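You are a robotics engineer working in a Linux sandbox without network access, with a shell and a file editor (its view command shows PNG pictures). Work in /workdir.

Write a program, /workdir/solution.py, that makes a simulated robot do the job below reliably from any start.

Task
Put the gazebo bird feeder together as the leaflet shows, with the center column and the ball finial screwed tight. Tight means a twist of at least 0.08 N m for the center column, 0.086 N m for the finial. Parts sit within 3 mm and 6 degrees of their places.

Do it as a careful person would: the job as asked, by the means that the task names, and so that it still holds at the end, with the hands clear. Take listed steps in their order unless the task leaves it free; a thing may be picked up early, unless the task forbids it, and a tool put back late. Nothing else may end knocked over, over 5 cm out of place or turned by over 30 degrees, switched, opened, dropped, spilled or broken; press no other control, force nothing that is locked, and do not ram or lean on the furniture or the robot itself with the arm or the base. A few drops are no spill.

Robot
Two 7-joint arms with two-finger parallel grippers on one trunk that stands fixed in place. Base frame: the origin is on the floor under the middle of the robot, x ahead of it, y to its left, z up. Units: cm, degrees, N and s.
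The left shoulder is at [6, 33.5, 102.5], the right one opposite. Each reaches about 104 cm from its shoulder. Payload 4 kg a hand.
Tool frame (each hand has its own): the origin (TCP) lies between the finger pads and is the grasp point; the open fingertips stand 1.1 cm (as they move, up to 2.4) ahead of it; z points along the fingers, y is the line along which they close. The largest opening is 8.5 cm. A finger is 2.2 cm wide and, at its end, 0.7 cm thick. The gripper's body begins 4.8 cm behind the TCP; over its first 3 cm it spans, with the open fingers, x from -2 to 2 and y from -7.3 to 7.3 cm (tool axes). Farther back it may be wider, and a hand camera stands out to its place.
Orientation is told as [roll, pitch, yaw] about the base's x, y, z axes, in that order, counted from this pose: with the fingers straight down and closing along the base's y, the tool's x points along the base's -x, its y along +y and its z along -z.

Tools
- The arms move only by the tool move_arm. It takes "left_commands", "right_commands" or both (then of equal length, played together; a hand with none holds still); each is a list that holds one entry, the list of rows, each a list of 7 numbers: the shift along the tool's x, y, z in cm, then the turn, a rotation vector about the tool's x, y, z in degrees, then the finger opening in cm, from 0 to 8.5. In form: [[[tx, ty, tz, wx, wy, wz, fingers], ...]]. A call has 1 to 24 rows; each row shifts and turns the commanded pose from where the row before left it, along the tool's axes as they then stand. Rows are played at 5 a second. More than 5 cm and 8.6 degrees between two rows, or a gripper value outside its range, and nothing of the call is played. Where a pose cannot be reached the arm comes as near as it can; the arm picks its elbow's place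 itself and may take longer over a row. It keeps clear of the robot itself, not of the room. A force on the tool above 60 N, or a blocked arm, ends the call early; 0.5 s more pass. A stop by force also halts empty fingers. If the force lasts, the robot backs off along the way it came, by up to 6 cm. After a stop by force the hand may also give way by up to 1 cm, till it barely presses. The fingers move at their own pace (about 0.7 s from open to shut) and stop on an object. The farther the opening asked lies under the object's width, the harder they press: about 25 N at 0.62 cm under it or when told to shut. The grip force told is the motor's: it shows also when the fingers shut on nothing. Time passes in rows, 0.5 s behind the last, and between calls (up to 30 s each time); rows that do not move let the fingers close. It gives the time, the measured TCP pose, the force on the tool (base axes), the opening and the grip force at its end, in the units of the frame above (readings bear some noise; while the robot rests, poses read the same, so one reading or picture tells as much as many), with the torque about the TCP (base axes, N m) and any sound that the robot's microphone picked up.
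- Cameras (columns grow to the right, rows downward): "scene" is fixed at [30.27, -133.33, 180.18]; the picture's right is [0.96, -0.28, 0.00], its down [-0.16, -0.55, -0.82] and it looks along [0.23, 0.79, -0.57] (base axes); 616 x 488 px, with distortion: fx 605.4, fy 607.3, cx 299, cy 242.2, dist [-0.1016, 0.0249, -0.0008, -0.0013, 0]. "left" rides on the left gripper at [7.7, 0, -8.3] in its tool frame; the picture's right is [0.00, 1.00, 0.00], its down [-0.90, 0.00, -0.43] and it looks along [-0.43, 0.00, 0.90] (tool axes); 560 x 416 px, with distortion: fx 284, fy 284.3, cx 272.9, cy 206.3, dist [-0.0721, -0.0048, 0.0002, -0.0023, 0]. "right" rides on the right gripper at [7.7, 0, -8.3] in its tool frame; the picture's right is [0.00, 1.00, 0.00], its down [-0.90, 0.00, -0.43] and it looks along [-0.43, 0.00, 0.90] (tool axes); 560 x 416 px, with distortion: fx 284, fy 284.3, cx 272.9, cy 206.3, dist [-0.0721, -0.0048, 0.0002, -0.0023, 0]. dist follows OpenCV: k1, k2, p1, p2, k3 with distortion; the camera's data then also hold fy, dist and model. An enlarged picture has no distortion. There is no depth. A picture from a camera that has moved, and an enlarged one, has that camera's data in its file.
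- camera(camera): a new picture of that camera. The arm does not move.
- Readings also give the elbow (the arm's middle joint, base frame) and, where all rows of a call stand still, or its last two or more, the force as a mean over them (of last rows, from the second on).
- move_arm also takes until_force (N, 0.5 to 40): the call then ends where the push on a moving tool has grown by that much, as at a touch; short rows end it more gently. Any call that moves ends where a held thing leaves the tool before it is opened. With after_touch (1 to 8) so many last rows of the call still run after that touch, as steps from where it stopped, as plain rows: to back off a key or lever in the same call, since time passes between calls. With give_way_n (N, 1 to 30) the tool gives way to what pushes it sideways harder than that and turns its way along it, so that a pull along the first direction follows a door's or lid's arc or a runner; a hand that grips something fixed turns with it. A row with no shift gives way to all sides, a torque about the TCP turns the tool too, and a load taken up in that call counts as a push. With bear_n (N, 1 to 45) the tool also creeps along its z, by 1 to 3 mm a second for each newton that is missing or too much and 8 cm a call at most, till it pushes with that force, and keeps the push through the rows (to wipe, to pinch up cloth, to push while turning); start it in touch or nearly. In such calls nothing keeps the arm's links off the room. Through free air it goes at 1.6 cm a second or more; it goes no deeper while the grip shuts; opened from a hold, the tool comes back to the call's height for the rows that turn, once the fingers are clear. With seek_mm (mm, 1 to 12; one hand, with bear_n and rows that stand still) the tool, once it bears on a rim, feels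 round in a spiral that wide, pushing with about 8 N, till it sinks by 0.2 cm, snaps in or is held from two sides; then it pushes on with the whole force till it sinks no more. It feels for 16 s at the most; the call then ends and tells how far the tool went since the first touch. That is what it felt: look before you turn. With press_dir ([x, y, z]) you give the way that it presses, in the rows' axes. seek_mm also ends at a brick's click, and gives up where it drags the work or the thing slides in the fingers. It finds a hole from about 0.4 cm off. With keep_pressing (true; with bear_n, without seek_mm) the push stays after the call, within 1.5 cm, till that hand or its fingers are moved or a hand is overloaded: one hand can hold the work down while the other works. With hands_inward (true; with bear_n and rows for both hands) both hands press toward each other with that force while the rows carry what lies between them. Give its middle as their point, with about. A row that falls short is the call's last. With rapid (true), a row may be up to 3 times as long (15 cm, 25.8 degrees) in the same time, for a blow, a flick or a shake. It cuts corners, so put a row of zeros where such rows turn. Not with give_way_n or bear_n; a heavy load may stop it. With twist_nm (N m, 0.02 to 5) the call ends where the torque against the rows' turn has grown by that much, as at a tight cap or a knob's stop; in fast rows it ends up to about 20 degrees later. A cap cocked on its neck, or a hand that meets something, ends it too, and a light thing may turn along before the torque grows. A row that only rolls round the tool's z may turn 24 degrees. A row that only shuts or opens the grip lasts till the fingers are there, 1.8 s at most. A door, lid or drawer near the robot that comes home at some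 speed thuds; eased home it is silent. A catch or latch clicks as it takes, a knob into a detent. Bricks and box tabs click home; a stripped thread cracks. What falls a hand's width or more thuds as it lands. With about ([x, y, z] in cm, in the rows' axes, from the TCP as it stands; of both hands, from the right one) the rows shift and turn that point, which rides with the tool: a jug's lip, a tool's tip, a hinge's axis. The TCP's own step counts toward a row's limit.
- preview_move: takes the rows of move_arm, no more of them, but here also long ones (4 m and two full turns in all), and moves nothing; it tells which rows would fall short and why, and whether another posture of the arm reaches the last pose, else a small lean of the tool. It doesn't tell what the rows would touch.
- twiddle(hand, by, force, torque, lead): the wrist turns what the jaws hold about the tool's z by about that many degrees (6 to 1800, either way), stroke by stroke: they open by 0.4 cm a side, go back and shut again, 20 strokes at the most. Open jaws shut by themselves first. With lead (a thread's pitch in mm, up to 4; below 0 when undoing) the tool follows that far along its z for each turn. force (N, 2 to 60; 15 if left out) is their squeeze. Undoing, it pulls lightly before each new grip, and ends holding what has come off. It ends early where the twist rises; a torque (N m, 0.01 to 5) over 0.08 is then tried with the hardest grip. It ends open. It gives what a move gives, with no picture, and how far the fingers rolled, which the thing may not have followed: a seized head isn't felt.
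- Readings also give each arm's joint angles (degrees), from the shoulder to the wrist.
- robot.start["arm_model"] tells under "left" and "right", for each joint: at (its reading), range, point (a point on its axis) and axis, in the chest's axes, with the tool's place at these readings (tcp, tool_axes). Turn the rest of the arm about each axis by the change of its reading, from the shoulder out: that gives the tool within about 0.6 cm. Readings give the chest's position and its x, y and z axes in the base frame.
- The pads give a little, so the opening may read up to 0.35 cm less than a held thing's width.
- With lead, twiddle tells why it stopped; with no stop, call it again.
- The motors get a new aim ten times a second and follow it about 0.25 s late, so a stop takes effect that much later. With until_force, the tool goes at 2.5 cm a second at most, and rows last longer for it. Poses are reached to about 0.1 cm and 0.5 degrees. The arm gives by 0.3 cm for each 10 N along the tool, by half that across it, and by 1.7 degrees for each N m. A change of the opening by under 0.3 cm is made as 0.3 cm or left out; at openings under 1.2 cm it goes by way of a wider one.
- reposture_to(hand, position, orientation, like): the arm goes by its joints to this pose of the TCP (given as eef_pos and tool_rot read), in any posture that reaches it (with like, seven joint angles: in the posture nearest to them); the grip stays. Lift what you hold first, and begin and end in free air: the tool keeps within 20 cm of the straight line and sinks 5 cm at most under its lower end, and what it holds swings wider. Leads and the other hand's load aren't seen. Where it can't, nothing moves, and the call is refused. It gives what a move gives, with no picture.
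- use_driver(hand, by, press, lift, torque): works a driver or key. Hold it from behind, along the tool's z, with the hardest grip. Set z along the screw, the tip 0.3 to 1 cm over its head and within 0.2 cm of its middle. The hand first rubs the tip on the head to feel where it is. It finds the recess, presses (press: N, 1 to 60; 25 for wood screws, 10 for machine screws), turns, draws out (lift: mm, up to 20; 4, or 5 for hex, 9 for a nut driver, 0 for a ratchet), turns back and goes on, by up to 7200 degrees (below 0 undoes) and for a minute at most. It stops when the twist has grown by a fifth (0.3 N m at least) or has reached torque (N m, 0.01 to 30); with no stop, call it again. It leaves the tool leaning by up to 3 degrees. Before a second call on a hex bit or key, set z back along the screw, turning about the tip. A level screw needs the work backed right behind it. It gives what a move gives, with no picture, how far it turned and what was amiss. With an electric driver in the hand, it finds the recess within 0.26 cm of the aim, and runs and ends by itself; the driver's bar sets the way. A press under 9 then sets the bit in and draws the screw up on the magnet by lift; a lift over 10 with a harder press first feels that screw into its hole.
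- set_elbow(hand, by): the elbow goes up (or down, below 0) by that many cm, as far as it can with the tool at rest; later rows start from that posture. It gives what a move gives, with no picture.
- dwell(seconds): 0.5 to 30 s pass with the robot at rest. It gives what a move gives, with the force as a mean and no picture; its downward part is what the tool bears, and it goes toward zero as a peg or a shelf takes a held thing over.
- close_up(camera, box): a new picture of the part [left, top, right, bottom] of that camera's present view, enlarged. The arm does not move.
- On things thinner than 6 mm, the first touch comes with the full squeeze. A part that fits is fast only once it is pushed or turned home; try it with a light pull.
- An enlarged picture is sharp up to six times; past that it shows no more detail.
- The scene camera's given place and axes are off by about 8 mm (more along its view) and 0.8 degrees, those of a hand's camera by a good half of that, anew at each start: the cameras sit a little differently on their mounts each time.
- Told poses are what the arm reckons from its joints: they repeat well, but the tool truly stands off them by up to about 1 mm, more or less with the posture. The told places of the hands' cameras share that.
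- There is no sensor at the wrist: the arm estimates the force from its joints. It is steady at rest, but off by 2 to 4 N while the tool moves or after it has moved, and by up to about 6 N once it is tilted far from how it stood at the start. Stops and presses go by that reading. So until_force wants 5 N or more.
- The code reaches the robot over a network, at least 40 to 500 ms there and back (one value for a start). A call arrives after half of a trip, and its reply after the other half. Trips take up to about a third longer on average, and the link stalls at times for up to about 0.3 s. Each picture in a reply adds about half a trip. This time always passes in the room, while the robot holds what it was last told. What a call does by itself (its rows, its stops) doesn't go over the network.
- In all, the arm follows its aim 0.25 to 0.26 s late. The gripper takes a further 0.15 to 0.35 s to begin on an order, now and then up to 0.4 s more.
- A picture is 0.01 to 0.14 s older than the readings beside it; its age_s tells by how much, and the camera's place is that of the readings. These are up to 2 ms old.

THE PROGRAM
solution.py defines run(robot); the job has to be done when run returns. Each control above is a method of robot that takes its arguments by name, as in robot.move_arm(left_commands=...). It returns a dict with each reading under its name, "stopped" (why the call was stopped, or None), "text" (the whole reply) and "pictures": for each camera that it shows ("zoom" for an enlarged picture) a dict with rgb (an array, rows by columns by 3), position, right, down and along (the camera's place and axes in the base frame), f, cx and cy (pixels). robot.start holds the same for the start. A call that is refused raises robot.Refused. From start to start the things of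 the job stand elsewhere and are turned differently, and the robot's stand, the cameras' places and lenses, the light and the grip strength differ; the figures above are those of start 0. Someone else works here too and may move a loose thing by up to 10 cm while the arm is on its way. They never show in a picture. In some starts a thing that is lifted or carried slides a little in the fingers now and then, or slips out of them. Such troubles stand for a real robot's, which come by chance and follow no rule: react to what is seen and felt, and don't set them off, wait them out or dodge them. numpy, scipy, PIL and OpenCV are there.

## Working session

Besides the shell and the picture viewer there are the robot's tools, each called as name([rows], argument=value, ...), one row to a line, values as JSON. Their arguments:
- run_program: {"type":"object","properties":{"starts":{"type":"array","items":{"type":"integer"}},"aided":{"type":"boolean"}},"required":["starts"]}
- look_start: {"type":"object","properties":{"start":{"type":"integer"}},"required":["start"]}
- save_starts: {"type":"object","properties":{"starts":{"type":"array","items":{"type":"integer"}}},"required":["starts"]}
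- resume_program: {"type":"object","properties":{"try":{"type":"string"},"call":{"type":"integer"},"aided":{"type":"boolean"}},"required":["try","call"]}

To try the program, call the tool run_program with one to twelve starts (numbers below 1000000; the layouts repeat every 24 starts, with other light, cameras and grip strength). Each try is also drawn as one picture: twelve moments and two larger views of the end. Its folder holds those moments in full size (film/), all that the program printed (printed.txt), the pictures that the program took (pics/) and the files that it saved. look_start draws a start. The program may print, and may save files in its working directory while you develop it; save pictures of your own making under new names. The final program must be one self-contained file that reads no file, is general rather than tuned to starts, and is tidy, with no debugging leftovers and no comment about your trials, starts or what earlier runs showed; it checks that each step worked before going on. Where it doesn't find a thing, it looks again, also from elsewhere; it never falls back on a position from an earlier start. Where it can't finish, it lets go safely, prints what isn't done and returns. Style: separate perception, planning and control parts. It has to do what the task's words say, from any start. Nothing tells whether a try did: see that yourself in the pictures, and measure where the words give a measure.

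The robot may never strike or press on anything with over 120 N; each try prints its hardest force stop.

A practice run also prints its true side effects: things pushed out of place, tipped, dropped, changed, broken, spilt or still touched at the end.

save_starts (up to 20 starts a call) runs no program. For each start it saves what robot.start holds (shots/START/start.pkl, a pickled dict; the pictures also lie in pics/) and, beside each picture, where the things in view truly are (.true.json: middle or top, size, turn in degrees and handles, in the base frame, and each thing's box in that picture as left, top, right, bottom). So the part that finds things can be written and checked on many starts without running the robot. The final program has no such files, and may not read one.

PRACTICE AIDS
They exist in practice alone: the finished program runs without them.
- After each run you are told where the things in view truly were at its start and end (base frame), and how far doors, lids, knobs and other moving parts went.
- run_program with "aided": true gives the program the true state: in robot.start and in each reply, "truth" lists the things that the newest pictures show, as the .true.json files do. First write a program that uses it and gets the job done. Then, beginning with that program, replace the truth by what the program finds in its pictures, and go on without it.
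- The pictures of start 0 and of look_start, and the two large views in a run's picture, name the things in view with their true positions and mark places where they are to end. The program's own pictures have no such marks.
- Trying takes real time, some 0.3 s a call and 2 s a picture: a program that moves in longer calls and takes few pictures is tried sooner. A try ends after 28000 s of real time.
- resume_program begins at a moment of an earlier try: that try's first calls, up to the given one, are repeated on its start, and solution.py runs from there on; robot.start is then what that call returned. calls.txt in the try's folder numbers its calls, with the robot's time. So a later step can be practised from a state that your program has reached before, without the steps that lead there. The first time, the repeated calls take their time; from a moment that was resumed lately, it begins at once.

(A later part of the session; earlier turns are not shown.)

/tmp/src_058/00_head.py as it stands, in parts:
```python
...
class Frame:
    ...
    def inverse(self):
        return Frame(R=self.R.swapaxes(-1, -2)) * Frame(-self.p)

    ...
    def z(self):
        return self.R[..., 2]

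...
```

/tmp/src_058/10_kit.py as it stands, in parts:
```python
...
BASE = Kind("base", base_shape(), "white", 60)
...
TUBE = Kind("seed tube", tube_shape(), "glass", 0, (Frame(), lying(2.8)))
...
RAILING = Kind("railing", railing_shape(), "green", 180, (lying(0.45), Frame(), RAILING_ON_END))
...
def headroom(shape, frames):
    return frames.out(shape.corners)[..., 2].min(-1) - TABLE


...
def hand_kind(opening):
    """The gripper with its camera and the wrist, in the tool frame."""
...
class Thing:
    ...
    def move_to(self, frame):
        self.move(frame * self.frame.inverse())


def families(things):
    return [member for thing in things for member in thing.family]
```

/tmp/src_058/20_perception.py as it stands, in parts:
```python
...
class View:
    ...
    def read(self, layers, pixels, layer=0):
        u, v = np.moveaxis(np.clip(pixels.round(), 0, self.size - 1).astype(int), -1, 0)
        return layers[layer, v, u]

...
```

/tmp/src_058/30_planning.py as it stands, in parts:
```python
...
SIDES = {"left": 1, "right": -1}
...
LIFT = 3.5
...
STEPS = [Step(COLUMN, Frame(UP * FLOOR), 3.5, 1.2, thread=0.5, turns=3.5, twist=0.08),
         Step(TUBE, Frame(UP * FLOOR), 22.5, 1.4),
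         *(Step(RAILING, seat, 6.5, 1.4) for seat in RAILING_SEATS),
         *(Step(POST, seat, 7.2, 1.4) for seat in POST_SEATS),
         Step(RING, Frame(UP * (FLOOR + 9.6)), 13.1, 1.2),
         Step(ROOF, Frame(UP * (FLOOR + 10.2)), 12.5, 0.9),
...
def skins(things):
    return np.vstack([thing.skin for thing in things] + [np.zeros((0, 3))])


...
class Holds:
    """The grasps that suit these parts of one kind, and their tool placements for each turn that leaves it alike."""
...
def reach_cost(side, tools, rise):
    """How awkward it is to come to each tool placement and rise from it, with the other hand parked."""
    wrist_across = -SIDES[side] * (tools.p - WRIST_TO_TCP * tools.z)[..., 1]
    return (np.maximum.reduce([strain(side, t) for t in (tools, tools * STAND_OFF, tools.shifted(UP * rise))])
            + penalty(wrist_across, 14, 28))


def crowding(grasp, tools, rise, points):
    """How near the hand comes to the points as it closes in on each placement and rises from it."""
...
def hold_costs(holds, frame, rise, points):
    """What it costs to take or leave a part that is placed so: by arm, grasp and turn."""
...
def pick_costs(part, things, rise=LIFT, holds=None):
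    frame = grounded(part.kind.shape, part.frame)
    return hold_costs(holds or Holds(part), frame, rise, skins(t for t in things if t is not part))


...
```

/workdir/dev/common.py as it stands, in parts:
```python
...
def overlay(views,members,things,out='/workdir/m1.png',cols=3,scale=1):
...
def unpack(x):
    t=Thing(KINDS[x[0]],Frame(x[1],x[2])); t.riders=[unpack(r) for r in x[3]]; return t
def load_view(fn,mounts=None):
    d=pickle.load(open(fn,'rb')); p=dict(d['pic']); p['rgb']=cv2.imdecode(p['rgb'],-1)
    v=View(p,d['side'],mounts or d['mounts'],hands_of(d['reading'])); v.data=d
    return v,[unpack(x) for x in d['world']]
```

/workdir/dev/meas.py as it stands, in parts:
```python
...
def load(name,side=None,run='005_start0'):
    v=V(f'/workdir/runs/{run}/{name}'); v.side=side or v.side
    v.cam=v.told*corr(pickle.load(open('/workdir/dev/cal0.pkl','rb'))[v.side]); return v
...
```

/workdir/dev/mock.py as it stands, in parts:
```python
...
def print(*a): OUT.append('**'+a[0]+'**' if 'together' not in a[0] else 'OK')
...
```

```bash
cd /workdir && sed -n 305,362p src/30_planning.py; sed -n 345,446p runs/059_start230/log.txt | grep -vE '^[0-9]+ +[lr] [0-9]+r' | cut -c1-200
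```

```text
    return 0 if frame.R[2, 1 if kind in (COLUMN, RAILING, POST) else 2] > 0.9 else 3


def plan_aside(part, goal, rise, things, later, limit=np.inf, stages=2):
    """A transfer of the part to a free spot from which it can go to the goal among the later things, or None.

    Going on from there has to cost less than the limit. Where one stopover does not do, this leads to the first of two.
    """
    plans, onward = [], []
    for frames in free_places(part, things + later) if at_hand(part, things) else ():
        seconds = (plan_transfer([Thing(part.kind, frame)], [goal], rise, later) for frame in frames)
        for second in (second for second in seconds if second and second.cost < limit):
            onward.append(second)
            first = plan_transfer([part], [second.part.frame], LIFT, things)
            if first:
                first.cost += second.cost + unsteadiness(part.kind, first.goal)
                plans.append(first)
        if any(plan.cost < 5 + 4 * toppled(part) for plan in plans):
            break
    if plans or stages == 1:
        return min(plans, key=lambda plan: plan.cost, default=None)
    stopovers = [second.part.frame for second in sorted(onward, key=lambda plan: plan.cost)[:4]]
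    return next(filter(None, (plan_aside(part, frame, LIFT, things, later, stages=1) for frame in stopovers)), None)


def plan_put_down(side, tool, part, grasp, things):
    """A free place on the table for the part as it sits in the hand, or None."""
    places = itertools.chain.from_iterable(free_places(part, things))
    return next((frame for frame in sorted(places, key=lambda frame: unsteadiness(part.kind, frame))
                 if plan_place(side, tool, part, grasp, frame, LIFT, things) is not None), None)


def hooks(part, way):
    """Grasps, in the outer frame, that put the shut fingertips just behind a part that is to go that way."""
    hand, skin = hand_kind(0).shape, part.skin
    for azimuth, tilt, depth in itertools.product(range(0, 360, 30), (0, 20, 40, 55), (1.2, 2.2)):
        tool = tool_frame(part.middle, way + azimuth, tilt) * Frame(UP * -fingertip(0))
        tool = tool.shifted(UP * (max(np.ptp(skin[:, 2]) - depth, 0.3) - headroom(hand, tool)))
        tools = tool.shifted(along(-heading(way), np.arange(0, 13, 0.2)))
        hook = next((t for t in tools if hand.distance(t.into(skin)).min() > 0.3), tool)
        yield Grasp(hook, 0, 0, 4 / depth + tilt / 30)


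def taking_cost(part, things):
    """What it costs to take the part; much more where it lies within reach but hemmed in."""
    return min(pick_costs(part, things).min(), pick_costs(part, []).min() + 12)


def plan_rake(part, things):
    """How shut fingers can slide or roll a part that no hand can take to where it is handier, or None."""
    others, shape, plans = [t for t in things if t is not part], part.kind.shape, []
    points = skins(others)
    room = min(clearance(shape, part.frame[None], points)[0] - 0.2, 0.3)
    for way in bearing(part.frame.z) + np.arange(0, 360, 90):
        goals = part.frame.shifted(along(heading(way), np.arange(2.5, 21, 2)))
        goals = goals[np.minimum.accumulate((clearance(shape, goals, points) > room) & (inland(shape, goals) > 6))]
        costs = [taking_cost(Thing(part.kind, goal), others) + 0.2 * i for i, goal in enumerate(goals)]
        for hook, side in itertools.product(hooks(part, way), SIDES) if np.isfinite(costs).any() else ():
261    look r 271.6
# take_stock | call 265 real 891
  confirm leaflet [97.35  1.71 74.08] yaw 7.2 lean [0. 0.] 1.00/215 
  confirm base [63.67  0.33 73.78] yaw 15.2 lean [-0.  0.] 0.82/1859 
  confirm roof [78.23 35.37 73.85] yaw 15.3 lean [-0.  0.] 0.80/66 
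  confirm railing rack [ 55.75 -18.37  73.95] yaw -81.8 lean [ 0. -0.] 0.64/1346 
  confirm post rack [55.08 24.61 73.87] yaw -98.3 lean [-0. -0.] 0.61/384 
  confirm eave ring [ 78.35 -20.81  74.01] yaw 73.5 lean [0. 0.] 0.86/902 
  confirm finial [ 66.06 -37.96  74.  ] yaw -0.0 lean [-0.  0.] 0.65/141 
# fit_part seed tube | call 265 real 894
  TRY seed tube [11.15 41.5  26.26] -11.4 [  7.1 -41.6] False
# insert | call 268 real 908
269    look l 291.4
270    look r 534.5
  track base [63.65  0.37 73.78] yaw 15.2 lean [-0.  0.] moved [-0.02  0.03 -0.  ] [-0. -0.  0.] sup ['0.64/14', '0.80/622'] 
  track seed tube [63.45  0.38 97.69] yaw -34.8 lean [0.4 0.3] moved [-0.06  0.08  0.16] [-0.4  0.1 -0. ] sup ['0.29/70', '0.19/54'] 
!!! MISHAP the seed tube sits too badly in the fingers | call 270
# recover | call 270 real 915
278    look r 271.6
280    look r 271.6
282    look r 271.6
# take_stock | call 286 real 963
  confirm leaflet [97.37  1.7  74.09] yaw 7.2 lean [0. 0.] 1.00/215 
  confirm base [63.69  0.31 73.81] yaw 15.2 lean [-0.  0.] 0.82/1861 
  confirm roof [78.21 35.3  73.85] yaw 15.3 lean [-0.  0.] 0.81/62 
  confirm railing rack [ 55.76 -18.39  73.95] yaw -81.8 lean [ 0. -0.] 0.65/1337 
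  confirm post rack [55.12 24.6  73.87] yaw -98.5 lean [-0. -0.] 0.63/377 
  confirm eave ring [ 78.35 -20.83  74.03] yaw 73.5 lean [0. 0.] 0.85/902 
  confirm finial [ 66.07 -37.99  74.  ] yaw -0.0 lean [-0.  0.] 0.66/136 
# put_down | call 286 real 964
289    look l 244.4
290    look r 773.6
  track seed tube [61.99 48.91 80.49] yaw -0.3 lean [ -0.2 -57.3] moved [-0.03  0.    0.14] [-0.5  0.  -0.1] sup ['0.85/72', '0.55/77'] 
# fit_part seed tube | call 293 real 983
# approach left seed tube [62.01 48.84 76.8 ] yaw -0.0 lean [  0.  -57.3] pick 90/30.0/0.0 place [63.69  1.05 83.03] 90/-60.0/-0.0 cost 1.5 | call 293 real 984
296    l set_elbow [62.   37.33 83.58] 90/30.0/-0.2 F [ 0.  0. -1.] Tz 0.05 g 7.08 0 q [  20   50   17   78   20   59 -110] t 741.1  [('left hand out of reach, approached as far as the arm can', 'row 
297    look l 609.6
  track seed tube [61.66 49.51 76.7 ] yaw 0.9 lean [  0.9 -57.3] moved [-0.35  0.67 -0.1 ] [-0.  -0.   0.9] sup ['0.99/130'] 
308    l set_elbow [ 65.68   6.85 106.49] 94/-47.1/-8.5 F [1. 1. 0.] Tz -0.01 g 5.52 22 q [ -4  38 -15  70 -41  63 -81] t 771.2  [('left hand out of reach, approached as far as the arm can', 'row 1')]
310    l set_elbow [ 63.7    1.03 105.58] 90/-60.1/-0.1 F [0. 0. 0.] Tz 0.31 g 5.52 22 q [  0  44 -10  69 -57  70 -75] t 774.9  [('left hand out of reach, approached as far as the arm can', 'row 1')]
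# insert | call 310 real 1027
311    look l 304.8
312    look r 534.5
  track base [63.6   0.24 73.84] yaw 15.2 lean [-0.  0.] moved [-0.09 -0.07  0.04] [-0. -0. -0.] sup ['0.79/47', '0.80/622'] 
  track seed tube [63.71  0.17 97.46] yaw -0.0 lean [-0.1  0.1] moved [-0.01 -0.08 -0.13] [-0.1  0.  -0. ] sup ['0.96/69', '0.92/60'] 
316    look l 235.6
317    look r 816.8
  track base [63.58  0.29 73.87] yaw 15.2 lean [-0.  0.] moved [-0.02  0.05  0.03] [-0.  -0.   0.1] sup ['1.00/241', '0.91/519'] 
  track seed tube [63.48  0.21 76.95] yaw 0.1 lean [ 0.3 -0.1] moved [ 0.01 -0.04 -0.07] [-0.  0.  0.] sup ['0.96/69', '0.74/122'] 
  TRY seed tube [ 0.02 -0.03  0.04] -15.2 [-0.1  0.2] True
# inspect | call 322 real 1060
323    look l 258.6
324    look r 822.5
  track base [63.61  0.24 73.87] yaw 15.2 lean [-0.  0.] moved [ 0.02 -0.05  0.  ] [-0. -0. -0.] sup ['0.91/418', '0.90/529'] 
  track seed tube [63.61  0.24 75.12] yaw 15.2 lean [-0.2  0.2] moved [ 0. -0. -0.] [-0.2 -0.2 -0. ] sup ['0.81/74', '0.81/108'] 
  INSPECT seed tube [0.003, -0.001, 0.042] [-0.2 -0.1 -0. ]
```

```bash
cd /workdir && cat > dev/t_230.py <<'E'
from common import *
st=pickle.load(open(sys.argv[1],'rb'))
loose=[unpack(x) for x in st['world']]; things=families(loose); steps=[STEPS[i] for i in st['steps']]
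base=next(t for t in things if t.kind is BASE)
part=next(t for t in loose if t.kind is RAILING)
print(part.frame.p,part.frame.yaw,base.frame.p,base.frame.yaw,(base.frame*steps[0].seat).p)
for t in loose: print(t.kind.name,t.frame.p,round(t.frame.yaw))
pc=pick_costs(part,things); print('pick',pc.reshape(2,-1))
h=Holds(part); seat=base.frame*steps[0].seat
print('place',hold_costs(h,seat,steps[0].entry,skins(t for t in things if t is not part)).reshape(2,-1))
tools=part.frame*h.tools
for s in SIDES: print(s,reach_cost(s,tools,LIFT).ravel())
print([crowding(g,tools[i],LIFT,skins(t for t in things if t is not part)) for i,g in enumerate(h.grasps)])
print('headroom',[headroom(hand_kind(0.9).shape,tools[i]) for i,g in enumerate(h.grasps)])
E
cd dev && python3 t_230.py ../runs/059_start230/s0723.pkl; cat t_roll.py
```

```text
[68.69 17.19 73.93] 149.4587647135373 [61.72  1.6  73.8 ] 30.49295110637186 [67.96  1.65 75.  ]
leaflet [97.37  1.74 74.11] 7
base [61.72  1.6  73.8 ] 30
roof [78.27 35.59 73.82] 15
railing rack [ 55.68 -18.37  73.91] -82
post rack [55.05 24.6  73.86] -98
eave ring [ 78.37 -20.8   74.02] 74
finial [ 66.08 -38.01  74.  ] 0
railing [68.69 17.19 73.93] 149
pick [[inf inf inf inf inf inf inf inf inf inf inf inf]
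 [inf inf inf inf inf inf inf inf inf inf inf inf]]
place [[ inf 2.6   inf 2.75  inf 1.73  inf 1.88  inf 3.05  inf 3.14]
 [2.76  inf 2.91  inf 1.82  inf 1.97  inf 2.48  inf 2.62  inf]]
left [ inf  inf  inf  inf  inf  inf  inf  inf  inf  inf  inf 3.47]
right [inf inf inf inf inf inf inf inf inf inf inf inf]
[array([0.  , 0.26]), array([ 0., inf]), array([ 0., inf]), array([ 0., inf]), array([ 0., inf]), array([ 0., inf])]
headroom [array([3.03, 3.03]), array([3.03, 3.03]), array([3.03, 3.03]), array([3.03, 3.03]), array([3.03, 3.03]), array([3.03, 3.03])]
exec(open('/workdir/dev/common.py').read())
# parts dropped near the work roll on till they meet something: how many can be taken, directly or after a rake?
rng=np.random.default_rng(int(sys.argv[2])); kind=KINDS[sys.argv[1]]
S=[]
for f in sorted(glob.glob('/workdir/runs/045_*/s0*.pkl')):
    s=pickle.load(open(f,'rb'))
    if s['steps'] and STEPS[s['steps'][0]].kind is kind and s['part'] is None and len(s['world'])>=4: S.append(s)
tally={}
for n in range(int(sys.argv[3])):
    s=S[rng.integers(len(S))]; things=families([unpack(x) for x in s['world']]); base=next(t for t in things if t.kind is BASE)
    part=next(t for t in things if t.kind is kind and t not in base.riders); others=[t for t in things if t is not part]; pts=skins(others)
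    while True:
        u=rng.uniform(); p=part.frame.p*(1-u)+base.frame.p*u+rng.normal(0,6,3); p[2]=74; yaw=rng.uniform(0,360)
        f=Frame.upright(p,yaw)*centred(kind,next(r for r in kind.rests if r.z[2]<.5))
        if clearance(kind.shape,f[None],pts)[0]>0.1 and p[0]>49: break
    fs=f.shifted(along(heading(yaw),np.arange(0,rng.exponential(15 if kind is not RAILING else 2)+.1,.2)))
    ok=np.minimum.accumulate(clearance(kind.shape,fs,pts)>0.1); i=ok.sum()-1
    if not ok.all(): i=max(0,i-int(rng.exponential(5)))
    part.frame=fs[i]; t0=time.time(); r=''
    if part.middle[0]<48: o='floor'
    elif at_hand(part,things): o='direct'
    else:
        r=plan_rake(part,things)
        nb=at_hand(part,[t for t in things if t not in base.family])
        if r: o='rake' if at_hand(Thing(kind,r.goal),others) else 'rake+more'
        else: o='shift base' if nb else 'LOST'
        nearest=min(others,key=lambda t:clearance(kind.shape,part.frame[None],t.skin,10.)[0])
        print(o,nb,part.middle.round(),round(float(bearing(part.frame.z))),nearest.kind.name,clearance(kind.shape,part.frame[None],pts,10.).round(1),r and ((r.goal.p-part.frame.p).round(),round(r.cost,1),round(r.grasp.cost,1)),'%.0fs'%(time.time()-t0),flush=True)
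    tally[o]=tally.get(o,0)+1
print(kind.name,tally)
```

```bash
cd /workdir && cat dev/t_v.py && cat src/20_perception.py
```

```text
exec(open('/workdir/dev/common.py').read())
run=sys.argv[1]; kind=KINDS[sys.argv[2]]; vs=[]
for n in sys.argv[3:]:
    v,w=load_view(f'/workdir/runs/{run}/v{int(n):04d}.pkl'); things=families(w); mem=[t for t in w if t.kind is kind]
    overlay([v],mem,things,out=f'/tmp/o{n}.png'); vs.append(Image.open(f'/tmp/o{n}.png'))
W=max(m.width for m in vs);H=max(m.height for m in vs); cols=min(3,len(vs))
o=Image.new('RGB',(W*cols,H*((len(vs)+cols-1)//cols)))
for i,m in enumerate(vs): o.paste(m,((i%cols)*W,(i//cols)*H))
o.save('/workdir/m1.png')
# ======================================================================================================
# Perception: colours tell roughly where a thing lies, its edges tell exactly
# ======================================================================================================

CELL = 0.5
TABLE_GRID = np.moveaxis(np.mgrid[42:118:CELL, -70:70:CELL, TABLE:TABLE + 1][..., 0], 0, -1)
WORK_AREA = TABLE_GRID[12:-32:4, 8:-8:4].reshape(-1, 3)
VIEW_DOUBT = np.full(6, 0.04)
MOUNT_DOUBT = np.array([0.3, 0.3, 0.8, 0.5, 0.5, 0.5])
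EDGE_WAYS = 8
DARK = 40


class View:
    """An enlarged picture with its camera's place, and the robot's hands as they stood."""

    def __init__(self, picture, side, mounts, hands):
        u, _, vt = np.linalg.svd(np.array([picture["right"], picture["down"], picture["along"]]).T)
        self.told = Frame(picture["position"], u @ vt)
        self.side, self.mounts, self.hands = side, mounts, hands
        self.correct(mounts[side])
        self.focal, self.centre = picture["f"], np.array([picture["cx"], picture["cy"]])
        self.rgb = cv2.GaussianBlur(np.asarray(picture["rgb"], np.float32), (0, 0), 0.9)
        self.size = np.array(self.rgb.shape[1::-1])
        self.slopes = np.gradient(np.log(self.rgb + DARK), axis=(1, 0))
        self.grain = max(float(np.median(length(np.hypot(*self.slopes)))), 0.004)
        self.edge_maps = {}

    def correct(self, correction):
        self.correction, self.camera = correction, self.told * Frame.step(correction)

    def shift(self, shift):
        self.told = self.told.shifted(shift)
        self.correct(self.correction)

    def project(self, points):
        """Pixels of the points, and the cm that a pixel spans there."""
        local = self.camera.into(points)
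        scale = np.maximum(local[..., 2], 1.0) / self.focal
        return local[..., :2] / scale[..., None] + self.centre, scale

    def shows(self, pixels):
        return ((pixels > 3) & (pixels < self.size - 4)).all(-1)

    def read(self, layers, pixels, layer=0):
        u, v = np.moveaxis(np.clip(pixels.round(), 0, self.size - 1).astype(int), -1, 0)
        return layers[layer, v, u]

    def edge_map(self, slack):
        """For each direction, how clearly an edge runs that way within so many pixels, from 0 to 255."""
        if 0 not in self.edge_maps:
            normals = heading(np.arange(EDGE_WAYS) * 180 / EDGE_WAYS + 90).astype(np.float32)
            across = np.array([length(self.slopes[0] * x + self.slopes[1] * y) for x, y, _ in normals])
            excess = np.maximum(across - 1.8 * np.roll(across, EDGE_WAYS // 2, 0) - self.grain, 0)
            self.edge_maps[0] = (255 * excess / (excess + 2 * self.grain)).round().astype(np.uint8)
        if slack not in self.edge_maps:
            disc = cv2.getStructuringElement(cv2.MORPH_ELLIPSE, (2 * slack + 1, 2 * slack + 1))
            self.edge_maps[slack] = np.array([cv2.GaussianBlur(cv2.dilate(layer, disc), (0, 0), slack * 0.6)
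                                              for layer in self.edge_maps[0]])
        return self.edge_maps[slack]

    def edginess(self, points, tangents, slack):
        """How clearly the picture has each of these edges, give or take slack cm."""
        pixels, scale = self.project(points)
        way = bearing(self.project(points + 0.05 * tangents)[0] - pixels) * EDGE_WAYS / 180
        layers = self.edge_map(int(min(slack / np.median(scale), 20)))
        return self.read(layers, pixels, way.round().astype(int) % EDGE_WAYS) / 255 * self.shows(pixels)

    def nearest_edges(self, points, tangents, reach):
        """For each model edge: the direction across it, how many cm off the picture's edge lies, and how surely."""
        pixels, scale = self.project(points)
        run = unit(self.project(points + 0.05 * tangents)[0] - pixels)
        across = run[:, ::-1] * (-1, 1)
        span = max(reach / np.median(scale), 2.0)
        steps = np.arange(-np.ceil(span) - 2, np.ceil(span) + 3)
        grid = (pixels[:, None] + across[:, None] * steps[:, None]).astype(np.float32)
        profile = np.mean([cv2.remap(self.rgb, grid + (k * run[:, None]).astype(np.float32), None, cv2.INTER_CUBIC,
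                                     borderMode=cv2.BORDER_REPLICATE) for k in (-1.5, 0, 1.5)], 0)
        slope = length(profile[:, 2:] - profile[:, :-2]) / 2
        before, peak, after, steps = slope[:, :-2], slope[:, 1:-1], slope[:, 2:], steps[2:-2]
        contrast = peak / (profile[:, 2:-2].mean(2) + DARK)
        strength = ((peak >= before) & (peak > after)) * np.clip(contrast / self.grain / 4 - 0.35, 0, 1)
        best = np.arange(len(points)), (strength * np.exp(-(steps / span) ** 2)).argmax(1)
        offset = steps[best[1]] + (before - after)[best] / np.minimum((before - 2 * peak + after)[best], -1e-9) / 2
        normal = np.c_[across, -(across * (pixels - self.centre)).sum(1) / self.focal] @ self.camera.R.T
        return normal, offset * scale, strength[best] * self.shows(pixels), np.hypot(0.04, 0.4 * scale)

    def sees(self, points, things):
        return self.shows(self.project(points)[0]) & in_sight(self.camera.p, points, self.hands + things)

    def edges_of(self, members, things):
        """Points and directions of the members' edges that this view can show."""
        outlines = [(m.frame, *m.kind.shape.outline(m.frame.into(self.camera.p))) for m in members]
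        points = np.vstack([frame.out(p[0]) for frame, p, _ in outlines])
        tangents = np.vstack([t[0] @ frame.R.T for frame, _, t in outlines])
        seen = self.sees(points, list({*things, *members}))
        seen &= length(np.cross(tangents, unit(points - self.camera.p))) > 0.25
        return points[seen], tangents[seen]

    def colours(self):
        """For each colour of the kit, how much each pixel has it. The table top is the standard."""
        spots = WORK_AREA[self.sees(WORK_AREA, [])]
        table = self.read(self.rgb[None], self.project(spots)[0]) if len(spots) > 20 else self.rgb.reshape(-1, 3)
        red, green, blue = np.moveaxis(np.log((self.rgb + 4) / (np.percentile(table, 40, 0) + 4)), -1, 0)

        def above(value, low, high):
            return np.clip((value - low) / (high - low), 0, 1)[None].astype(np.float16)

        warm, leafy = above(red - blue, 0.25, 0.5), above(green - np.maximum(red, blue), 0.05, 0.2)
        plain = (1 - warm) * (1 - leafy)
        return {"white": plain * above(green, 0.3, 0.7), "wood": warm * above(red, 0.0, 0.4), "green": leafy,
                "brown": warm * above(-green, -0.4, 0.0),
                "glass": (1 - warm) * above(green - red, 0.02, 0.1) * above(blue - green, -0.2, -0.1)}

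    def without(self, things):
        """A copy of the view in which the things' edges are rubbed out and their colours tell nothing."""
        points, tangents = self.edges_of(things, things)
        strokes = self.project(np.stack([points - 0.3 * tangents, points + 0.3 * tangents], 1))[0]
        kept = cv2.polylines(free_map(self, [])[0], strokes.round().astype(np.int32), False, 0, 3)
        rest = copy.copy(self)
        rest.edge_maps = {0: self.edge_map(0) * kept}
        rest.colours = {colour: np.where(free_map(self, [t for t in things if t.kind.colour == colour]), layer, 0.4)
                        for colour, layer in self.colours.items()}
        return rest


def in_sight(eye, points, things):
    """Which of the points none of the things hides from the eye."""
    seen = np.ones(len(points), bool)
    for thing in things:
        if seen.any():
            start = eye + 2.5 * unit(points[seen] - eye)
            margin = 0.15 if thing.kind.name == "hand" else -0.06
            seen[seen] = ~thing.kind.shape.hides(thing.frame.into(start), thing.frame.into(points[seen]), margin)
    return seen


@dataclass
class Guess:
    """A thing whose placement is in doubt by so much: shifts along, and turns about, the axes.

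    The doubt is centred on where the thing stands, unless it is expected elsewhere.
    """
    thing: Thing
    axes: Frame
    doubt: tuple
    expected: Frame = None

    @staticmethod
    def resting(thing, shift, yaw):
        return Guess(thing, Frame(thing.middle), (shift, shift, 0.03, 0.01, 0.01, yaw))

    @staticmethod
    def held(thing, tool, slide, swing):
        """Between the pads a thing can slide and swing, and only a ball can roll as well."""
        roll = swing / 2 if thing.kind is FINIAL else 0.12
        return Guess(thing, tool * Frame(UP), (slide, 0.03, slide, roll, swing, roll))


def best_step(members, axes, doubt, views, things):
    """The step, within the doubt, that brings the members' edges into best agreement with the pictures."""
    edges = [(view, *view.edges_of(members, things)) for view in views]
    stride = 1 + sum(len(points) for _, points, _ in edges) // 300
    edges = [(view, points[::stride], tangents[::stride]) for view, points, tangents in edges if len(points)]
    best = np.zeros((1, 6))
    for spread in (1.0, 0.35, 0.12) if edges else ():
        trials = np.vstack([best, best[DICE.integers(len(best), size=700)] + DICE.normal(0, spread, (700, 6))])
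        motions = axes.motion(trials * doubt)
        slack = 0.3 * spread * max(doubt[:3])
        scores = np.hstack([view.edginess(motions.out(points), tangents @ motions.R.swapaxes(1, 2), slack)
                            for view, points, tangents in edges]).mean(1) - 0.004 * (trials ** 2).sum(1)
        best = trials[np.argsort(-scores)[:10]]
    return best[0] * doubt


def search(guess, views, things):
    """Move the guessed thing to the best place within its doubt."""
    guess.thing.move(guess.axes.motion(best_step(guess.thing.family, guess.axes, guess.doubt, views, things)))
    fit([guess], views, things, (0.25, 0.15, 0.1))


def fit(guesses, views, things, reaches=(0.3, 0.2, 0.12, 0.08), free_mounts=False):
    """Lay the guessed things' edges on those in the pictures by robust least squares.

    Each view's place is an unknown too and, with free_mounts, so is how each camera sits on its hand.
    """
    mounts = views[0].mounts
    sides = list(mounts) if free_mounts else []
    doubt = np.array([g.doubt for g in guesses] + [VIEW_DOUBT] * len(views) + [MOUNT_DOUBT] * len(sides))
    origins = [g.thing.frame if g.expected is None else g.expected for g in guesses]
    starts = [g.axes.inverse() * g.thing.frame * origin.inverse() * g.axes for g, origin in zip(guesses, origins)]
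    state = np.array([np.r_[start.p, turn_of(start.R)] for start in starts]
                     + [view.correction - mounts[view.side] for view in views] + [mounts[side] for side in sides])

    def effect(axes, points, normals):
        normals = normals @ axes.R
        return np.c_[normals, np.radians(np.cross(axes.into(points), normals))]

    for reach in reaches:
        rows = []
        for (i, guess), (j, view) in itertools.product(enumerate(guesses), enumerate(views, len(guesses))):
            points, tangents = view.edges_of(guess.thing.family, things)
            if len(points):
                normals, *match = view.nearest_edges(points, tangents, reach)
                effects = np.zeros((len(points),) + state.shape)
                effects[:, i] = effect(guess.axes, points, normals)
                effects[:, j] = -effect(view.camera, points, normals)
                if free_mounts:
                    effects[:, sides.index(view.side) - len(sides)] = effects[:, j]
                rows.append((effects.reshape(len(points), -1), *match))
        if not rows:
            return
        effects, offsets, strength, noise = (np.concatenate(column) for column in zip(*rows))
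        change = np.zeros(state.size)
        for tolerance in (reach, reach / 2, reach / 4):
            misfit = (offsets - effects @ change) / np.maximum(tolerance, noise)
            weights = strength / noise ** 2 / (1 + misfit ** 2) ** 2
            change = np.linalg.solve(effects.T * weights @ effects + np.diag(doubt.ravel() ** -2.0),
                                     effects.T @ (weights * offsets) - (state / doubt ** 2).ravel())
        state = state + change.reshape(state.shape)
        mounts.update(zip(sides, state[len(guesses) + len(views):]))
        for guess, origin, step in zip(guesses, origins, state):
            guess.thing.move_to(guess.axes.motion(step) * origin)
        for view, step in zip(views, state[len(guesses):]):
            view.correct(mounts[view.side] + step)


def support(members, views, things):
    """The share of the members' edges that the pictures bear out, and how many edge points could be seen."""
    found = []
    for view in views:
        points, tangents = view.edges_of(members, things)
        if len(points):
            _, offsets, strength, noise = view.nearest_edges(points, tangents, 0.1)
            aligned = view.edginess(points, tangents, 0.1) > 0.1
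            found += list(aligned & (abs(offsets) < 2.2 * noise) & (strength > 0.15))
    return (np.mean(found) if found else 0.0), len(found)


def colour_scores(model, placements, views, things):
    """How well the model, placed each way on each cell of the table, covers its colours and leaves none around."""
    masks = [free_map(view, things) for view in views]

    @functools.cache
    def layer(colour, height):
        total = count = 0
        for view, mask in zip(views, masks):
            pixels = view.project(TABLE_GRID + UP * height)[0]
            free = view.shows(pixels) * view.read(mask, pixels).astype(np.float32)
            total, count = total + view.read(view.colours[colour], pixels) * free, count + free
        return np.pad(total / (count + 0.3), 50).astype(np.float32)

    skin = model.kind.shape.skin
    outward = unit(skin - skin.mean(0))
    fringe = np.vstack([skin + 1.5 * outward, skin - 1.5 * outward])
    heights = placements[0].out(fringe)[:, 2] - placements[0].out(skin)[:, 2].min()
    probes = [(fringe[(model.kind.shape.distance(fringe) > 0.8) & (abs(heights - 1) < 1.5)], model.kind.colour, -0.7)]
    colours = sorted({member.kind.colour for member in model.family})
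    for colour in colours:
        points = np.vstack([m.skin * 0.9 + m.middle * 0.1 if m is model else m.skin * 0.4 + m.middle * 0.6
                            for m in model.family if m.kind.colour == colour])
        points = model.frame.into(points)
        probes.append((points[points[:, 2] < 9] if model.kind is LEAFLET else points, colour, 1 / len(colours)))
    scores = np.zeros((len(placements),) + TABLE_GRID.shape[:2], np.float32)
    for points, colour, weight in probes:
        for score, placed in zip(scores, placements.out(DICE.permutation(points)[:90])):
            for i, j, height in (placed / (CELL, CELL, 1) + (50, 50, 0)).round().astype(int):
                score += weight / len(placed) * layer(colour, height)[i:i + len(score), j:j + score.shape[1]]
    return scores.reshape(len(placements), -1)


def free_map(view, things):
    """Marks the pixels that neither the hands nor the known things cover."""
    free = np.ones(view.size[::-1], np.uint8)
    for thing in view.hands + things:
        for piece in thing.kind.shape.pieces:
            pixels, scale = view.project(thing.frame.out(piece.points))
            if scale.min() * view.focal > 1.5:
                cv2.fillConvexPoly(free, cv2.convexHull(pixels.round().astype(np.int32)), 0)
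    return free[None]


def edge_score(kind, frames, views, slack):
    total = count = 0
    for view in views:
        points, tangents = kind.shape.outline(frames.into(view.camera.p))
        chosen = DICE.permutation(points.shape[1])[:80]
        points, tangents = frames.out(points[:, chosen]), tangents[:, chosen] @ frames.R.swapaxes(1, 2)
        total = total + view.edginess(points, tangents, slack).mean(1)
        count = count + view.shows(view.project(points)[0]).mean(1)
    return total / (count + 0.3)


def find(thing, views, things):
    """Look all over the table for the thing. Puts it at the likeliest place and gives its support there."""
    kind, findings = thing.kind, []
    widest = max(thing.family, key=lambda member: length(member.kind.shape.corners[:, :2]).max())
    seat = thing.frame.inverse() * widest.frame
    for rest in kind.rests:
        yaws = np.arange(0, 360, 7.5) if thing.riders else rest_yaws(kind, rest, 7.5)
        placements = spin(yaws) * centred(kind, rest)
        colours = colour_scores(widest, placements * seat, views, things)
        way, cell = top = np.unravel_index(np.argsort(-colours, None)[:1500], colours.shape)
        places, colours = TABLE_GRID.reshape(-1, 3)[cell], colours[top]
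        frames = placements[way].shifted(places)
        scores = colours + edge_score(widest.kind, frames * seat, views, 0.4)
        for _ in range(4):
            i = scores.argmax()
            thing.move_to(frames[i])
            for view in views:
                view.correct(view.mounts[view.side])
            search(Guess.resting(thing, 1.5 if kind is LEAFLET else 0.6, 5), views, things)
            share, count = support(thing.family, views, things)
            findings.append((share * count / (count + 20) + colours[i], thing.frame))
            scores[(length(places - places[i]) < 2.5) & (abs(wrap(way - way[i], len(yaws))) < 3)] = -np.inf
    frame = max(findings, key=lambda finding: finding[0])[1]
    return best_of(thing, frame * spin(np.arange(0, 360, kind.period if thing.riders else 360)), views, things)


@functools.cache
def colour_probes(kind):
    """Points just under a part's surface, and as many a little off it."""
    skin = kind.shape.skin
    chosen = DICE.permutation(skin)[:30]
    under = np.array([skin[length(skin - point) < 1.7].mean(0) for point in chosen])
    return np.vstack([under, chosen + 1.2 * unit(chosen - under)])


def likeness(kind, frames, start, views, things, slack):
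    """How likely a part that fell from the start lies each way: by colour, edges, free room and nearness."""
    probes, total, count = frames.out(colour_probes(kind)), 0, 0
    for view in views:
        pixels = view.project(probes)[0]
        shown = view.shows(pixels).astype(np.float32)
        total, count = total + view.read(view.colours[kind.colour], pixels) * shown, count + shown
    (within, around), points = np.split(total / (count + 0.5), 2, 1), np.split(probes, 2, 1)[0]
    buried = points[..., 2] < TABLE
    for thing in things:
        close = (abs(points - thing.middle) < np.ptp(thing.skin, axis=0) / 2).all(-1)
        buried[close] |= thing.kind.shape.distance(thing.frame.into(points[close])) < 0
    colour = (within * ~buried).mean(1) - 0.7 * around.mean(1)
    way = length((points - start.p)[..., :2]).min(1)
    return colour + 2.5 * edge_score(kind, frames, views, slack) - (way / 25) ** 2 + frames.z @ start.z / 10


def tumble(kind, start, shift, swing, views, things):
    """The likeliest placement of a part that fell from the start, straying and turning by about so much."""
    middle, count = Frame(kind.shape.skin.mean(0)), 5000
    agility = np.repeat([1, np.degrees(1.5 / length(middle.into(kind.shape.skin)).max())], 3)
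    frames = start * middle.motion(DICE.normal(0, np.repeat([shift, swing], 3), (count, 6)))
    heights = max(headroom(kind.shape, start), 3) * DICE.uniform(0, 1, count) ** 2
    frames = frames.shifted(along(UP, heights - headroom(kind.shape, frames)))
    for spread, kept in np.geomspace((min(swing / 15, 1.2), 200), (0.1, 10), 9):
        best = frames[np.argsort(-likeness(kind, frames, start, views, things, 0.08 + 0.3 * spread))[:int(kept)]]
        changes = middle.motion(DICE.normal(0, spread * DICE.uniform(0.2, 1.5, (1200, 1)), (1200, 6)) * agility)
        frames = Frame.join([best, best[DICE.integers(len(best), size=1200)] * changes])
    return frames[0]


def find_fallen(thing, start, hints, views, things):
    """Look for a part that fell from the start: at the hinted places, and standing or leaning any way around it.

    Puts it at the likeliest place and gives its support there.
    """
    kind, leftovers, findings = thing.kind, [view.without(things) for view in views], []

    def weigh(bonus):
        share, count = support([thing], leftovers, things)
        score = likeness(kind, thing.frame[None], start, leftovers, things, 0.1)[0]
        findings.append((score + 3 * share * count / (count + 10) + bonus, thing.frame))

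    middle = Frame(kind.shape.skin.mean(0) * UP)
    upsets = middle * Frame(R=turn(along(Y_AXIS, np.arange(0, 360, 90 if kind is RAILING else 180)))) * middle.inverse()
    landings = [tumble(kind, start, *spread, leftovers, things) for spread in ((1.5, 5), (2, 25), (4, 120), (10, 120))]
    for frame in Frame.join([landing * upsets for landing in landings + [thing.frame]]):
        thing.move_to(frame)
        for doubt in ((0.3, 0.3, 0.8, 4, 4, 4), (0.15, 0.15, 0.4, 2, 2, 2)):
            search(Guess(thing, thing.frame * middle, doubt), leftovers, things)
        weigh(0)
    for frame in hints:
        thing.move_to(frame)
        confirm(thing, leftovers, things)
        weigh(0.25)
    thing.move_to(grounded(kind.shape, max(findings, key=lambda finding: finding[0])[1]))
    return best_of(thing, [thing.frame], leftovers, things)


def find_held(thing, tool, views, things):
    """The support for a part in the hand. Where that is weak, it is first looked for swung far between the pads."""
    expected, findings = thing.frame, [(9, thing.frame)]
    for swing in range(-105, 106, 15) if support([thing], views, things)[0] < 0.5 else ():
        thing.move_to((tool * Frame(UP)).motion(np.r_[0, 0, 0, 0, swing, 0]) * expected)
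        search(Guess.held(thing, tool, 0.8, 8), views, things)
        share, count = support([thing], views, things)
        findings.append(((share - 0.55) * count, thing.frame))
    thing.move_to(max(findings, key=lambda finding: finding[0])[1])
    return support([thing], views, things)[0]


def calibrate(views):
    """Work out how the cameras sit on the hands, from the kit's larger things as they saw them from several sides."""
    for _ in range(2):
        found = []
        for thing in [Thing(kind, Frame()) for kind in (BASE, RING, ROOF, RAILING_RACK, POST_RACK)]:
            find(thing, views, families(found))
            found.append(thing)
        members = families(found)
        for view in views:
            view.correct(view.correction - best_step(members, view.camera, MOUNT_DOUBT, [view], members))
        for reaches in ((0.6, 0.6, 0.4, 0.3), (0.5, 0.3, 0.2, 0.1, 0.1)):
            fit([Guess.resting(thing, 1, 5) for thing in found], views, members, reaches, free_mounts=True)


def disagreement(thing, views, things):
    """How far the first of two views sees a thing from where the second does. Nothing unless both see it well."""
    expected, places = thing.frame, []
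    for view in views:
        search(Guess.resting(thing, 0.8, 12), [view], things)
        share, count = support(thing.family, [view], things)
        if share > 0.6 and count > 300:
            places.append(thing.frame.p)
        thing.move_to(expected)
    return places[0] - places[1] if len(places) == 2 else np.zeros(3)


def track(guesses, views, things):
    """Update things from new views. Each comes with a narrow guess, and a wide one that counts if clearly better."""
    chosen = []
    for narrow, wide in guesses:
        thing, expected = narrow.thing, narrow.thing.frame
        fit([narrow], views, things)
        nearby, unmoved = thing.frame, support(thing.family, views, things)[0]
        search(wide, views, things)
        share, count = support(thing.family, views, things)
        gain = (share - unmoved) * count
        if gain < 3:
            thing.move_to(nearby)
        chosen.append(wide if gain > 6 + 0.05 * count else replace(narrow, expected=expected))
    fit(chosen, views, things, (0.15, 0.15, 0.12, 0.08))


def confirm(thing, views, things):
    """The support for the thing's being where it is thought to be."""
    fit([Guess.resting(thing, 0.15, 1)], views, things)
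    return support(thing.family, views, things)


def best_of(thing, frames, views, things):
    """Put the thing at the one of these places that the pictures bear out best, and give its support there."""
    findings = []
    for frame in frames:
        thing.move_to(frame)
        share, count = confirm(thing, views, things)
        findings.append((share * count / (count + 5), thing.frame))
    share, frame = max(findings, key=lambda finding: finding[0])
    thing.move_to(frame)
    return share
```

```bash
cd /workdir && cat > dev/t_230b.py <<'E'
exec(open('/workdir/dev/common.py').read())
run='059_start230'; ims=[]
def tube_of(w): return next(t for t in w if t.kind is TUBE)
for ns,after in (((246,247),257),((269,270),278)):
    vs=[load_view(f'/workdir/runs/{run}/v{n:04d}.pkl') for n in ns]
    w=vs[0][1]; t=tube_of(w)
    # frame after the measurement, carried back to the tool pose of these views
    v2,w2=load_view(f'/workdir/runs/{run}/v{after:04d}.pkl')
    t.move_to(vs[0][0].hands[0].frame*v2.hands[0].frame.inverse()*tube_of(w2).frame)
    print(t.frame.p,np.degrees(t.frame.z[:2]))
    for (v,_),n in zip(vs,ns):
        overlay([v],[t],families(w),out='/tmp/o.png'); ims.append(Image.open('/tmp/o.png').copy())
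W=max(m.width for m in ims);H=max(m.height for m in ims)
o=Image.new('RGB',(W*2,H*2))
for i,m in enumerate(ims): o.paste(m,((i%2)*W,(i//2)*H))
o.save('/workdir/m1.png')
E
python3 dev/t_230b.py
```

```text
[63.64  2.71 97.76] [ -0.14 -17.3 ]
[63.98  7.08 98.72] [ -3.61 -45.61]
```

View /workdir/m1.png

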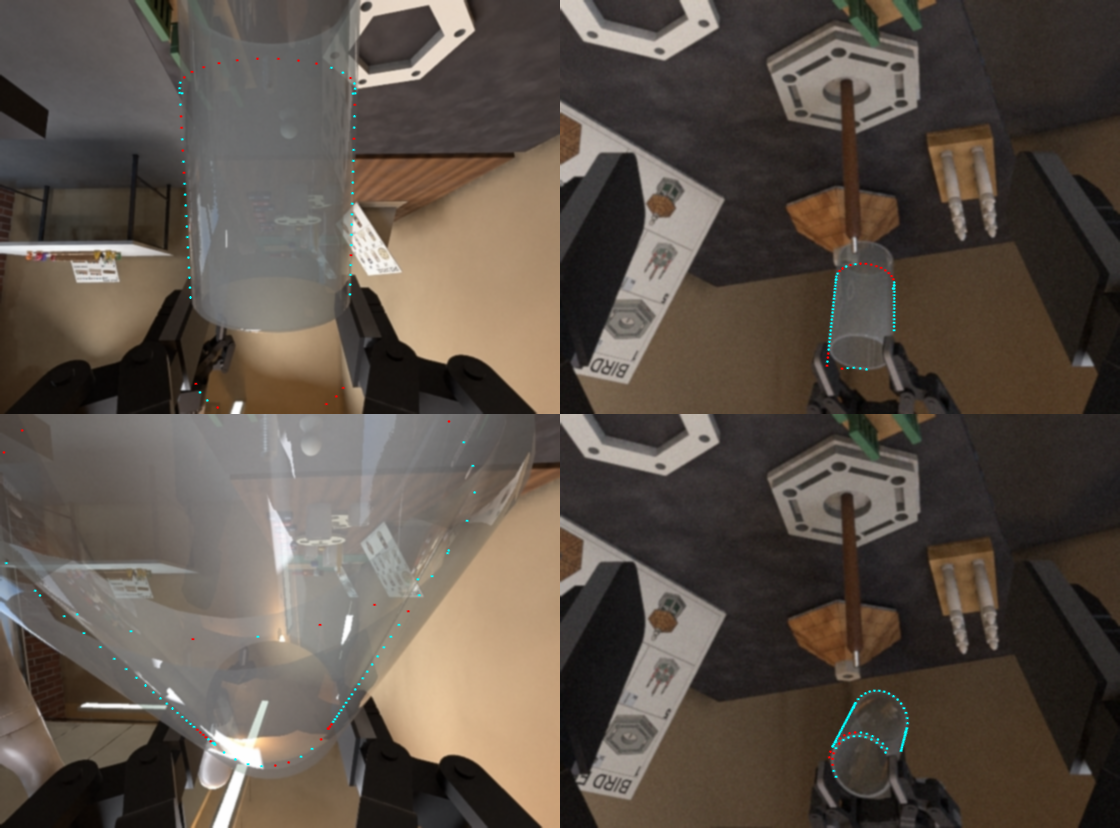

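```bash
cd /workdir && cat src/40_control.py
```

```text
# ======================================================================================================
# Control
# ======================================================================================================

READING_ZERO = np.diag([-1.0, 1.0, -1.0])
PICTURE_SIZE = np.array([560, 416])
LENS_FOCAL, LENS_CENTRE, LENS_BEND = 284.0, (272.9, 206.3), -0.072
WIDE_BOX = (30, 0, 530, 330)
SQUEEZE = 1.0
PACE, CARRYING_PACE = 3.5, 1.4
LONGEST_LEG = 28.0
ALOFT = 120.0
INLAND = (16.0, 0.0, -3.0)


class Mishap(Exception):
    """Something did not go as planned, so that the robot has to look again before it goes on."""


class Rig:
    """The robot with its latest readings."""

    def __init__(self, robot):
        self.robot, self.reading = robot, dict(robot.start)
        self.mounts = {side: np.zeros(6) for side in SIDES}
        self.arms = {side: Arm(self, side) for side in SIDES}

    def call(self, control, **arguments):
        """Use one of the robot's controls. What the hands hold is taken to move with them."""
        before = [(arm, arm.tool) for arm in self.arms.values() if arm.load]
        try:
            reply = getattr(self.robot, control)(**arguments)
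        except self.robot.Refused as refusal:
            raise Mishap(f"{control} was refused: {refusal}") from refusal
        self.reading.update(reply)
        for arm, tool in before:
            arm.load.move(arm.tool * tool.inverse())
        return reply


class Arm:
    """One arm with its gripper and camera."""

    def __init__(self, rig, side):
        self.rig, self.side = rig, side
        self.opening = min(self.width, 8.5)
        self.load = self.grasp = None
        self.squint = np.zeros(3)  # to be added to where this camera, from afar, sees the other hand's work

    def reading(self, name):
        return np.array(self.rig.reading[f"{self.side}_{name}"], float)

    @property
    def other(self):
        return next(arm for arm in self.rig.arms.values() if arm is not self)

    @property
    def tool(self):
        axes = Rotation.from_euler("xyz", self.reading("tool_rot"), degrees=True).as_matrix() @ READING_ZERO
        return Frame(self.reading("eef_pos"), axes)

    @property
    def width(self):
        return float(self.reading("grip_width"))

    @property
    def joints(self):
        return self.reading("joint angles")

    @property
    def hand(self):
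        return Thing(hand_kind(round(min(self.width, 8.5), 1)), self.tool)

    @property
    def limbs(self):
        return limbs(self.side, self.tool, self.reading("elbow"))

    @property
    def load_guesses(self):
        """That the load sits in the fingers as it did, and that it has slid."""
        return Guess.held(self.load, self.tool, 0.06, 0.6), Guess.held(self.load, self.tool, 0.5, 6)

    def look(self, points=None):
        """A view of the points, or a wide one. Gives None where they lie outside the camera's field."""
        frame = WIDE_BOX
        if points is not None:
            local = (self.tool * CAMERA_ON_TOOL).into(points)
            rays = local[:, :2] / np.maximum(local[:, 2:], 0.55 * length(local[:, :2])[:, None])
            pixels = rays * (1 + LENS_BEND * length(rays)[:, None] ** 2) * LENS_FOCAL + LENS_CENTRE
            pixels = pixels[((pixels > 0) & (pixels < PICTURE_SIZE)).all(1)]
            if len(pixels) < 10:
                return None
            middle, half = (pixels.min(0) + pixels.max(0)) / 2, np.maximum(np.ptp(pixels, axis=0) / 2 + 8, 36)
            frame = (*np.maximum(middle - half, 0), *np.minimum(middle + half, PICTURE_SIZE))
        reply = self.rig.call("close_up", camera=self.side, box=[int(edge) for edge in frame])
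        return View(reply["pictures"]["zoom"], self.side, self.rig.mounts, [self.hand, self.other.hand])

    def play(self, tools, **stops):
        """Move as from the first of the tool placements through the others. Gives why it was stopped, or None."""
        steps = tools[:-1].inverse() * tools[1:]
        rows = np.c_[steps.p, turn_of(steps.R), np.full(len(steps), self.opening)]
        for chunk in np.array_split(rows, -(-len(rows) // 24)):
            reply = self.rig.call("move_arm", **{f"{self.side}_commands": [chunk.tolist()]}, **stops)
            self.check_load()
            if reply["stopped"]:
                return reply["stopped"]
        return None

    def check_load(self):
        if self.load and self.width < self.grasp.width - 0.45:
            name, self.load = self.load.kind.name, None
            raise Mishap(f"the {name} slipped out of the fingers")

    def glide(self, goal, pace=PACE, **stops):
        """Move straight to the goal, at most pace cm a row, starting and ending gently."""
        start = self.tool
        rows = max(length(goal.p - start.p) / pace, length(turn_of(goal.R @ start.R.T)) / min(8.0, 4 * pace))
        ramp = [] if stops or rows < 1 else [0.3, 0.7]
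        shares = np.cumsum([0.0] + ramp + [1.0] * int(np.ceil(max(rows - len(ramp), 0.1))) + ramp[::-1])
        return self.play(between(start, goal, shares / shares[-1]), **stops)

    def feel(self, goal, force=10, pace=0.5):
        """Move straight to the goal until something resists. Tells whether the hand got there."""
        self.glide(goal, pace, until_force=force)
        return length(self.tool.p - goal.p) < 0.35

    def travel(self, goal, things):
        """Go to the goal by a way that is clear of the things and of the other hand."""
        things = [thing for thing in things if thing is not self.load] + [self.other.hand]
        for _ in range(3):
            if effort(self.tool, goal) < 1.0:
                return
            hand = hand_kind(round(min(max(self.width, self.opening), 8.5), 1)).shape
            route = Trip(self.side, self.tool, goal, hand, self.load, things, self.other.limbs).plan()
            if route is None:
                raise Mishap(f"the {self.side} hand has no clear way")
            if not self.follow(route):
                self.reposture()
        if effort(self.tool, goal) > 1.5:
            raise Mishap(f"the {self.side} hand fell short")

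    def follow(self, route):
        """Go along the route in short legs, between which the elbow is kept up. Tells whether the hand got through."""
        for corner in route:
            for station in between(self.tool, corner, int(effort(self.tool, corner) / LONGEST_LEG) + 1):
                self.raise_elbow(tolerance=35)
                if self.glide(station, CARRYING_PACE if self.load else PACE):
                    raise Mishap(f"the {self.side} hand was stopped on its way")
                if effort(self.tool, station) > 1.5:
                    return False
        return True

    def rise(self):
        """Go straight up, above everything on the table if the arm reaches that high."""
        tools = self.tool.shifted(along(UP, np.arange(parked(self.side).p[2] - self.tool.p[2], 0, -2)))
        tools = tools[posture(self.side, tools)[1] < 70]
        if len(tools):
            self.glide(tools[0], 2.0)

    def reposture(self):
        """Rise, swing the whole arm higher still about its shoulder, and go by the joints to the parked posture."""
        self.rise()
        pivot = shoulder(self.side)
        swings = along(unit(np.cross(self.tool.p - pivot, UP)), np.linspace(0, max(ALOFT - self.tool.p[2], 0), 20))
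        self.play(Frame(pivot, turn(swings)) * self.tool.shifted(-pivot))
        for joints in np.linspace(self.joints, posture(self.side, parked(self.side))[0], 7)[1:]:
            goal = reached_by(self.side, joints)
            angles = Rotation.from_matrix(goal.R @ READING_ZERO).as_euler("xyz", degrees=True)
            self.rig.call("reposture_to", hand=self.side, position=goal.p.tolist(), orientation=angles.tolist(),
                          like=joints.tolist())
            self.check_load()

    def raise_elbow(self, tolerance=20):
        if abs(self.joints[ELBOW_SWIVEL]) > tolerance:
            self.rig.call("set_elbow", hand=self.side, by=30)

    def park(self, things):
        """Go out of the other hand's way. A load waits well over the table."""
        self.travel(parked(self.side).shifted(INLAND if self.load else 0), things)
        if not self.load:
            self.set_fingers(8.5)
        self.raise_elbow()
        if abs(self.joints - posture(self.side, self.tool)[0]).max() > 45:
            self.reposture()

    def set_fingers(self, opening):
        if opening != self.opening or abs(self.width - opening) > 0.3:
            self.opening = opening
            self.play(spin(np.zeros(2)))

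    def close_in(self, goal, grasp):
        """Bring the open fingers around a part, the last bit in short moves that make up for the arm's lag."""
        self.grasp = grasp
        for short in (2.5, 0.6, 0):
            station = goal * Frame(UP * -short)
            if not (self.feel(station) or self.feel(station)):
                raise Mishap(f"the {self.side} hand's fingers met something")

    def grip(self):
        """Close on a part and tell whether it is there, as wide as it should be."""
        width = self.grasp.width
        self.set_fingers(round(width - SQUEEZE, 2) if width > 2 else 0.0)
        return -0.45 < self.width - width < 0.3

    def let_go(self):
        self.load = None
        self.set_fingers(self.grasp.opening)

    def leave(self):
        """Let go, and draw the hand back along its fingers."""
        self.let_go()
        self.glide(self.tool * STAND_OFF, 1.2)
        self.grasp = None

    def wind(self, axis, hold, sweep, strokes):
        """Turn what stands between the fingers clockwise about the upright axis, stroke by stroke, bearing down on it.

        Gives the mean torque about that axis at the ends of the strokes.
        """
        forth, torques = axis * spin(np.linspace(0, -sweep, int(sweep / 7.5) + 1)) * hold, []
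        for _ in range(strokes):
            self.play(Frame.join([self.tool, forth[::-1]]))
            if length(self.tool.p - forth[0].p) > 0.2:
                self.glide(forth[0])
            ready = effort(self.tool, forth[0]) < 1.5 and self.grip()
            if not ready or self.play(Frame.join([forth[0], forth[1:].shifted(UP * -0.2)])):
                raise Mishap("a stroke of the screwing failed")
            torques.append(self.reading("wrist_torque")[2])
            self.let_go()
        return np.mean(torques)
```

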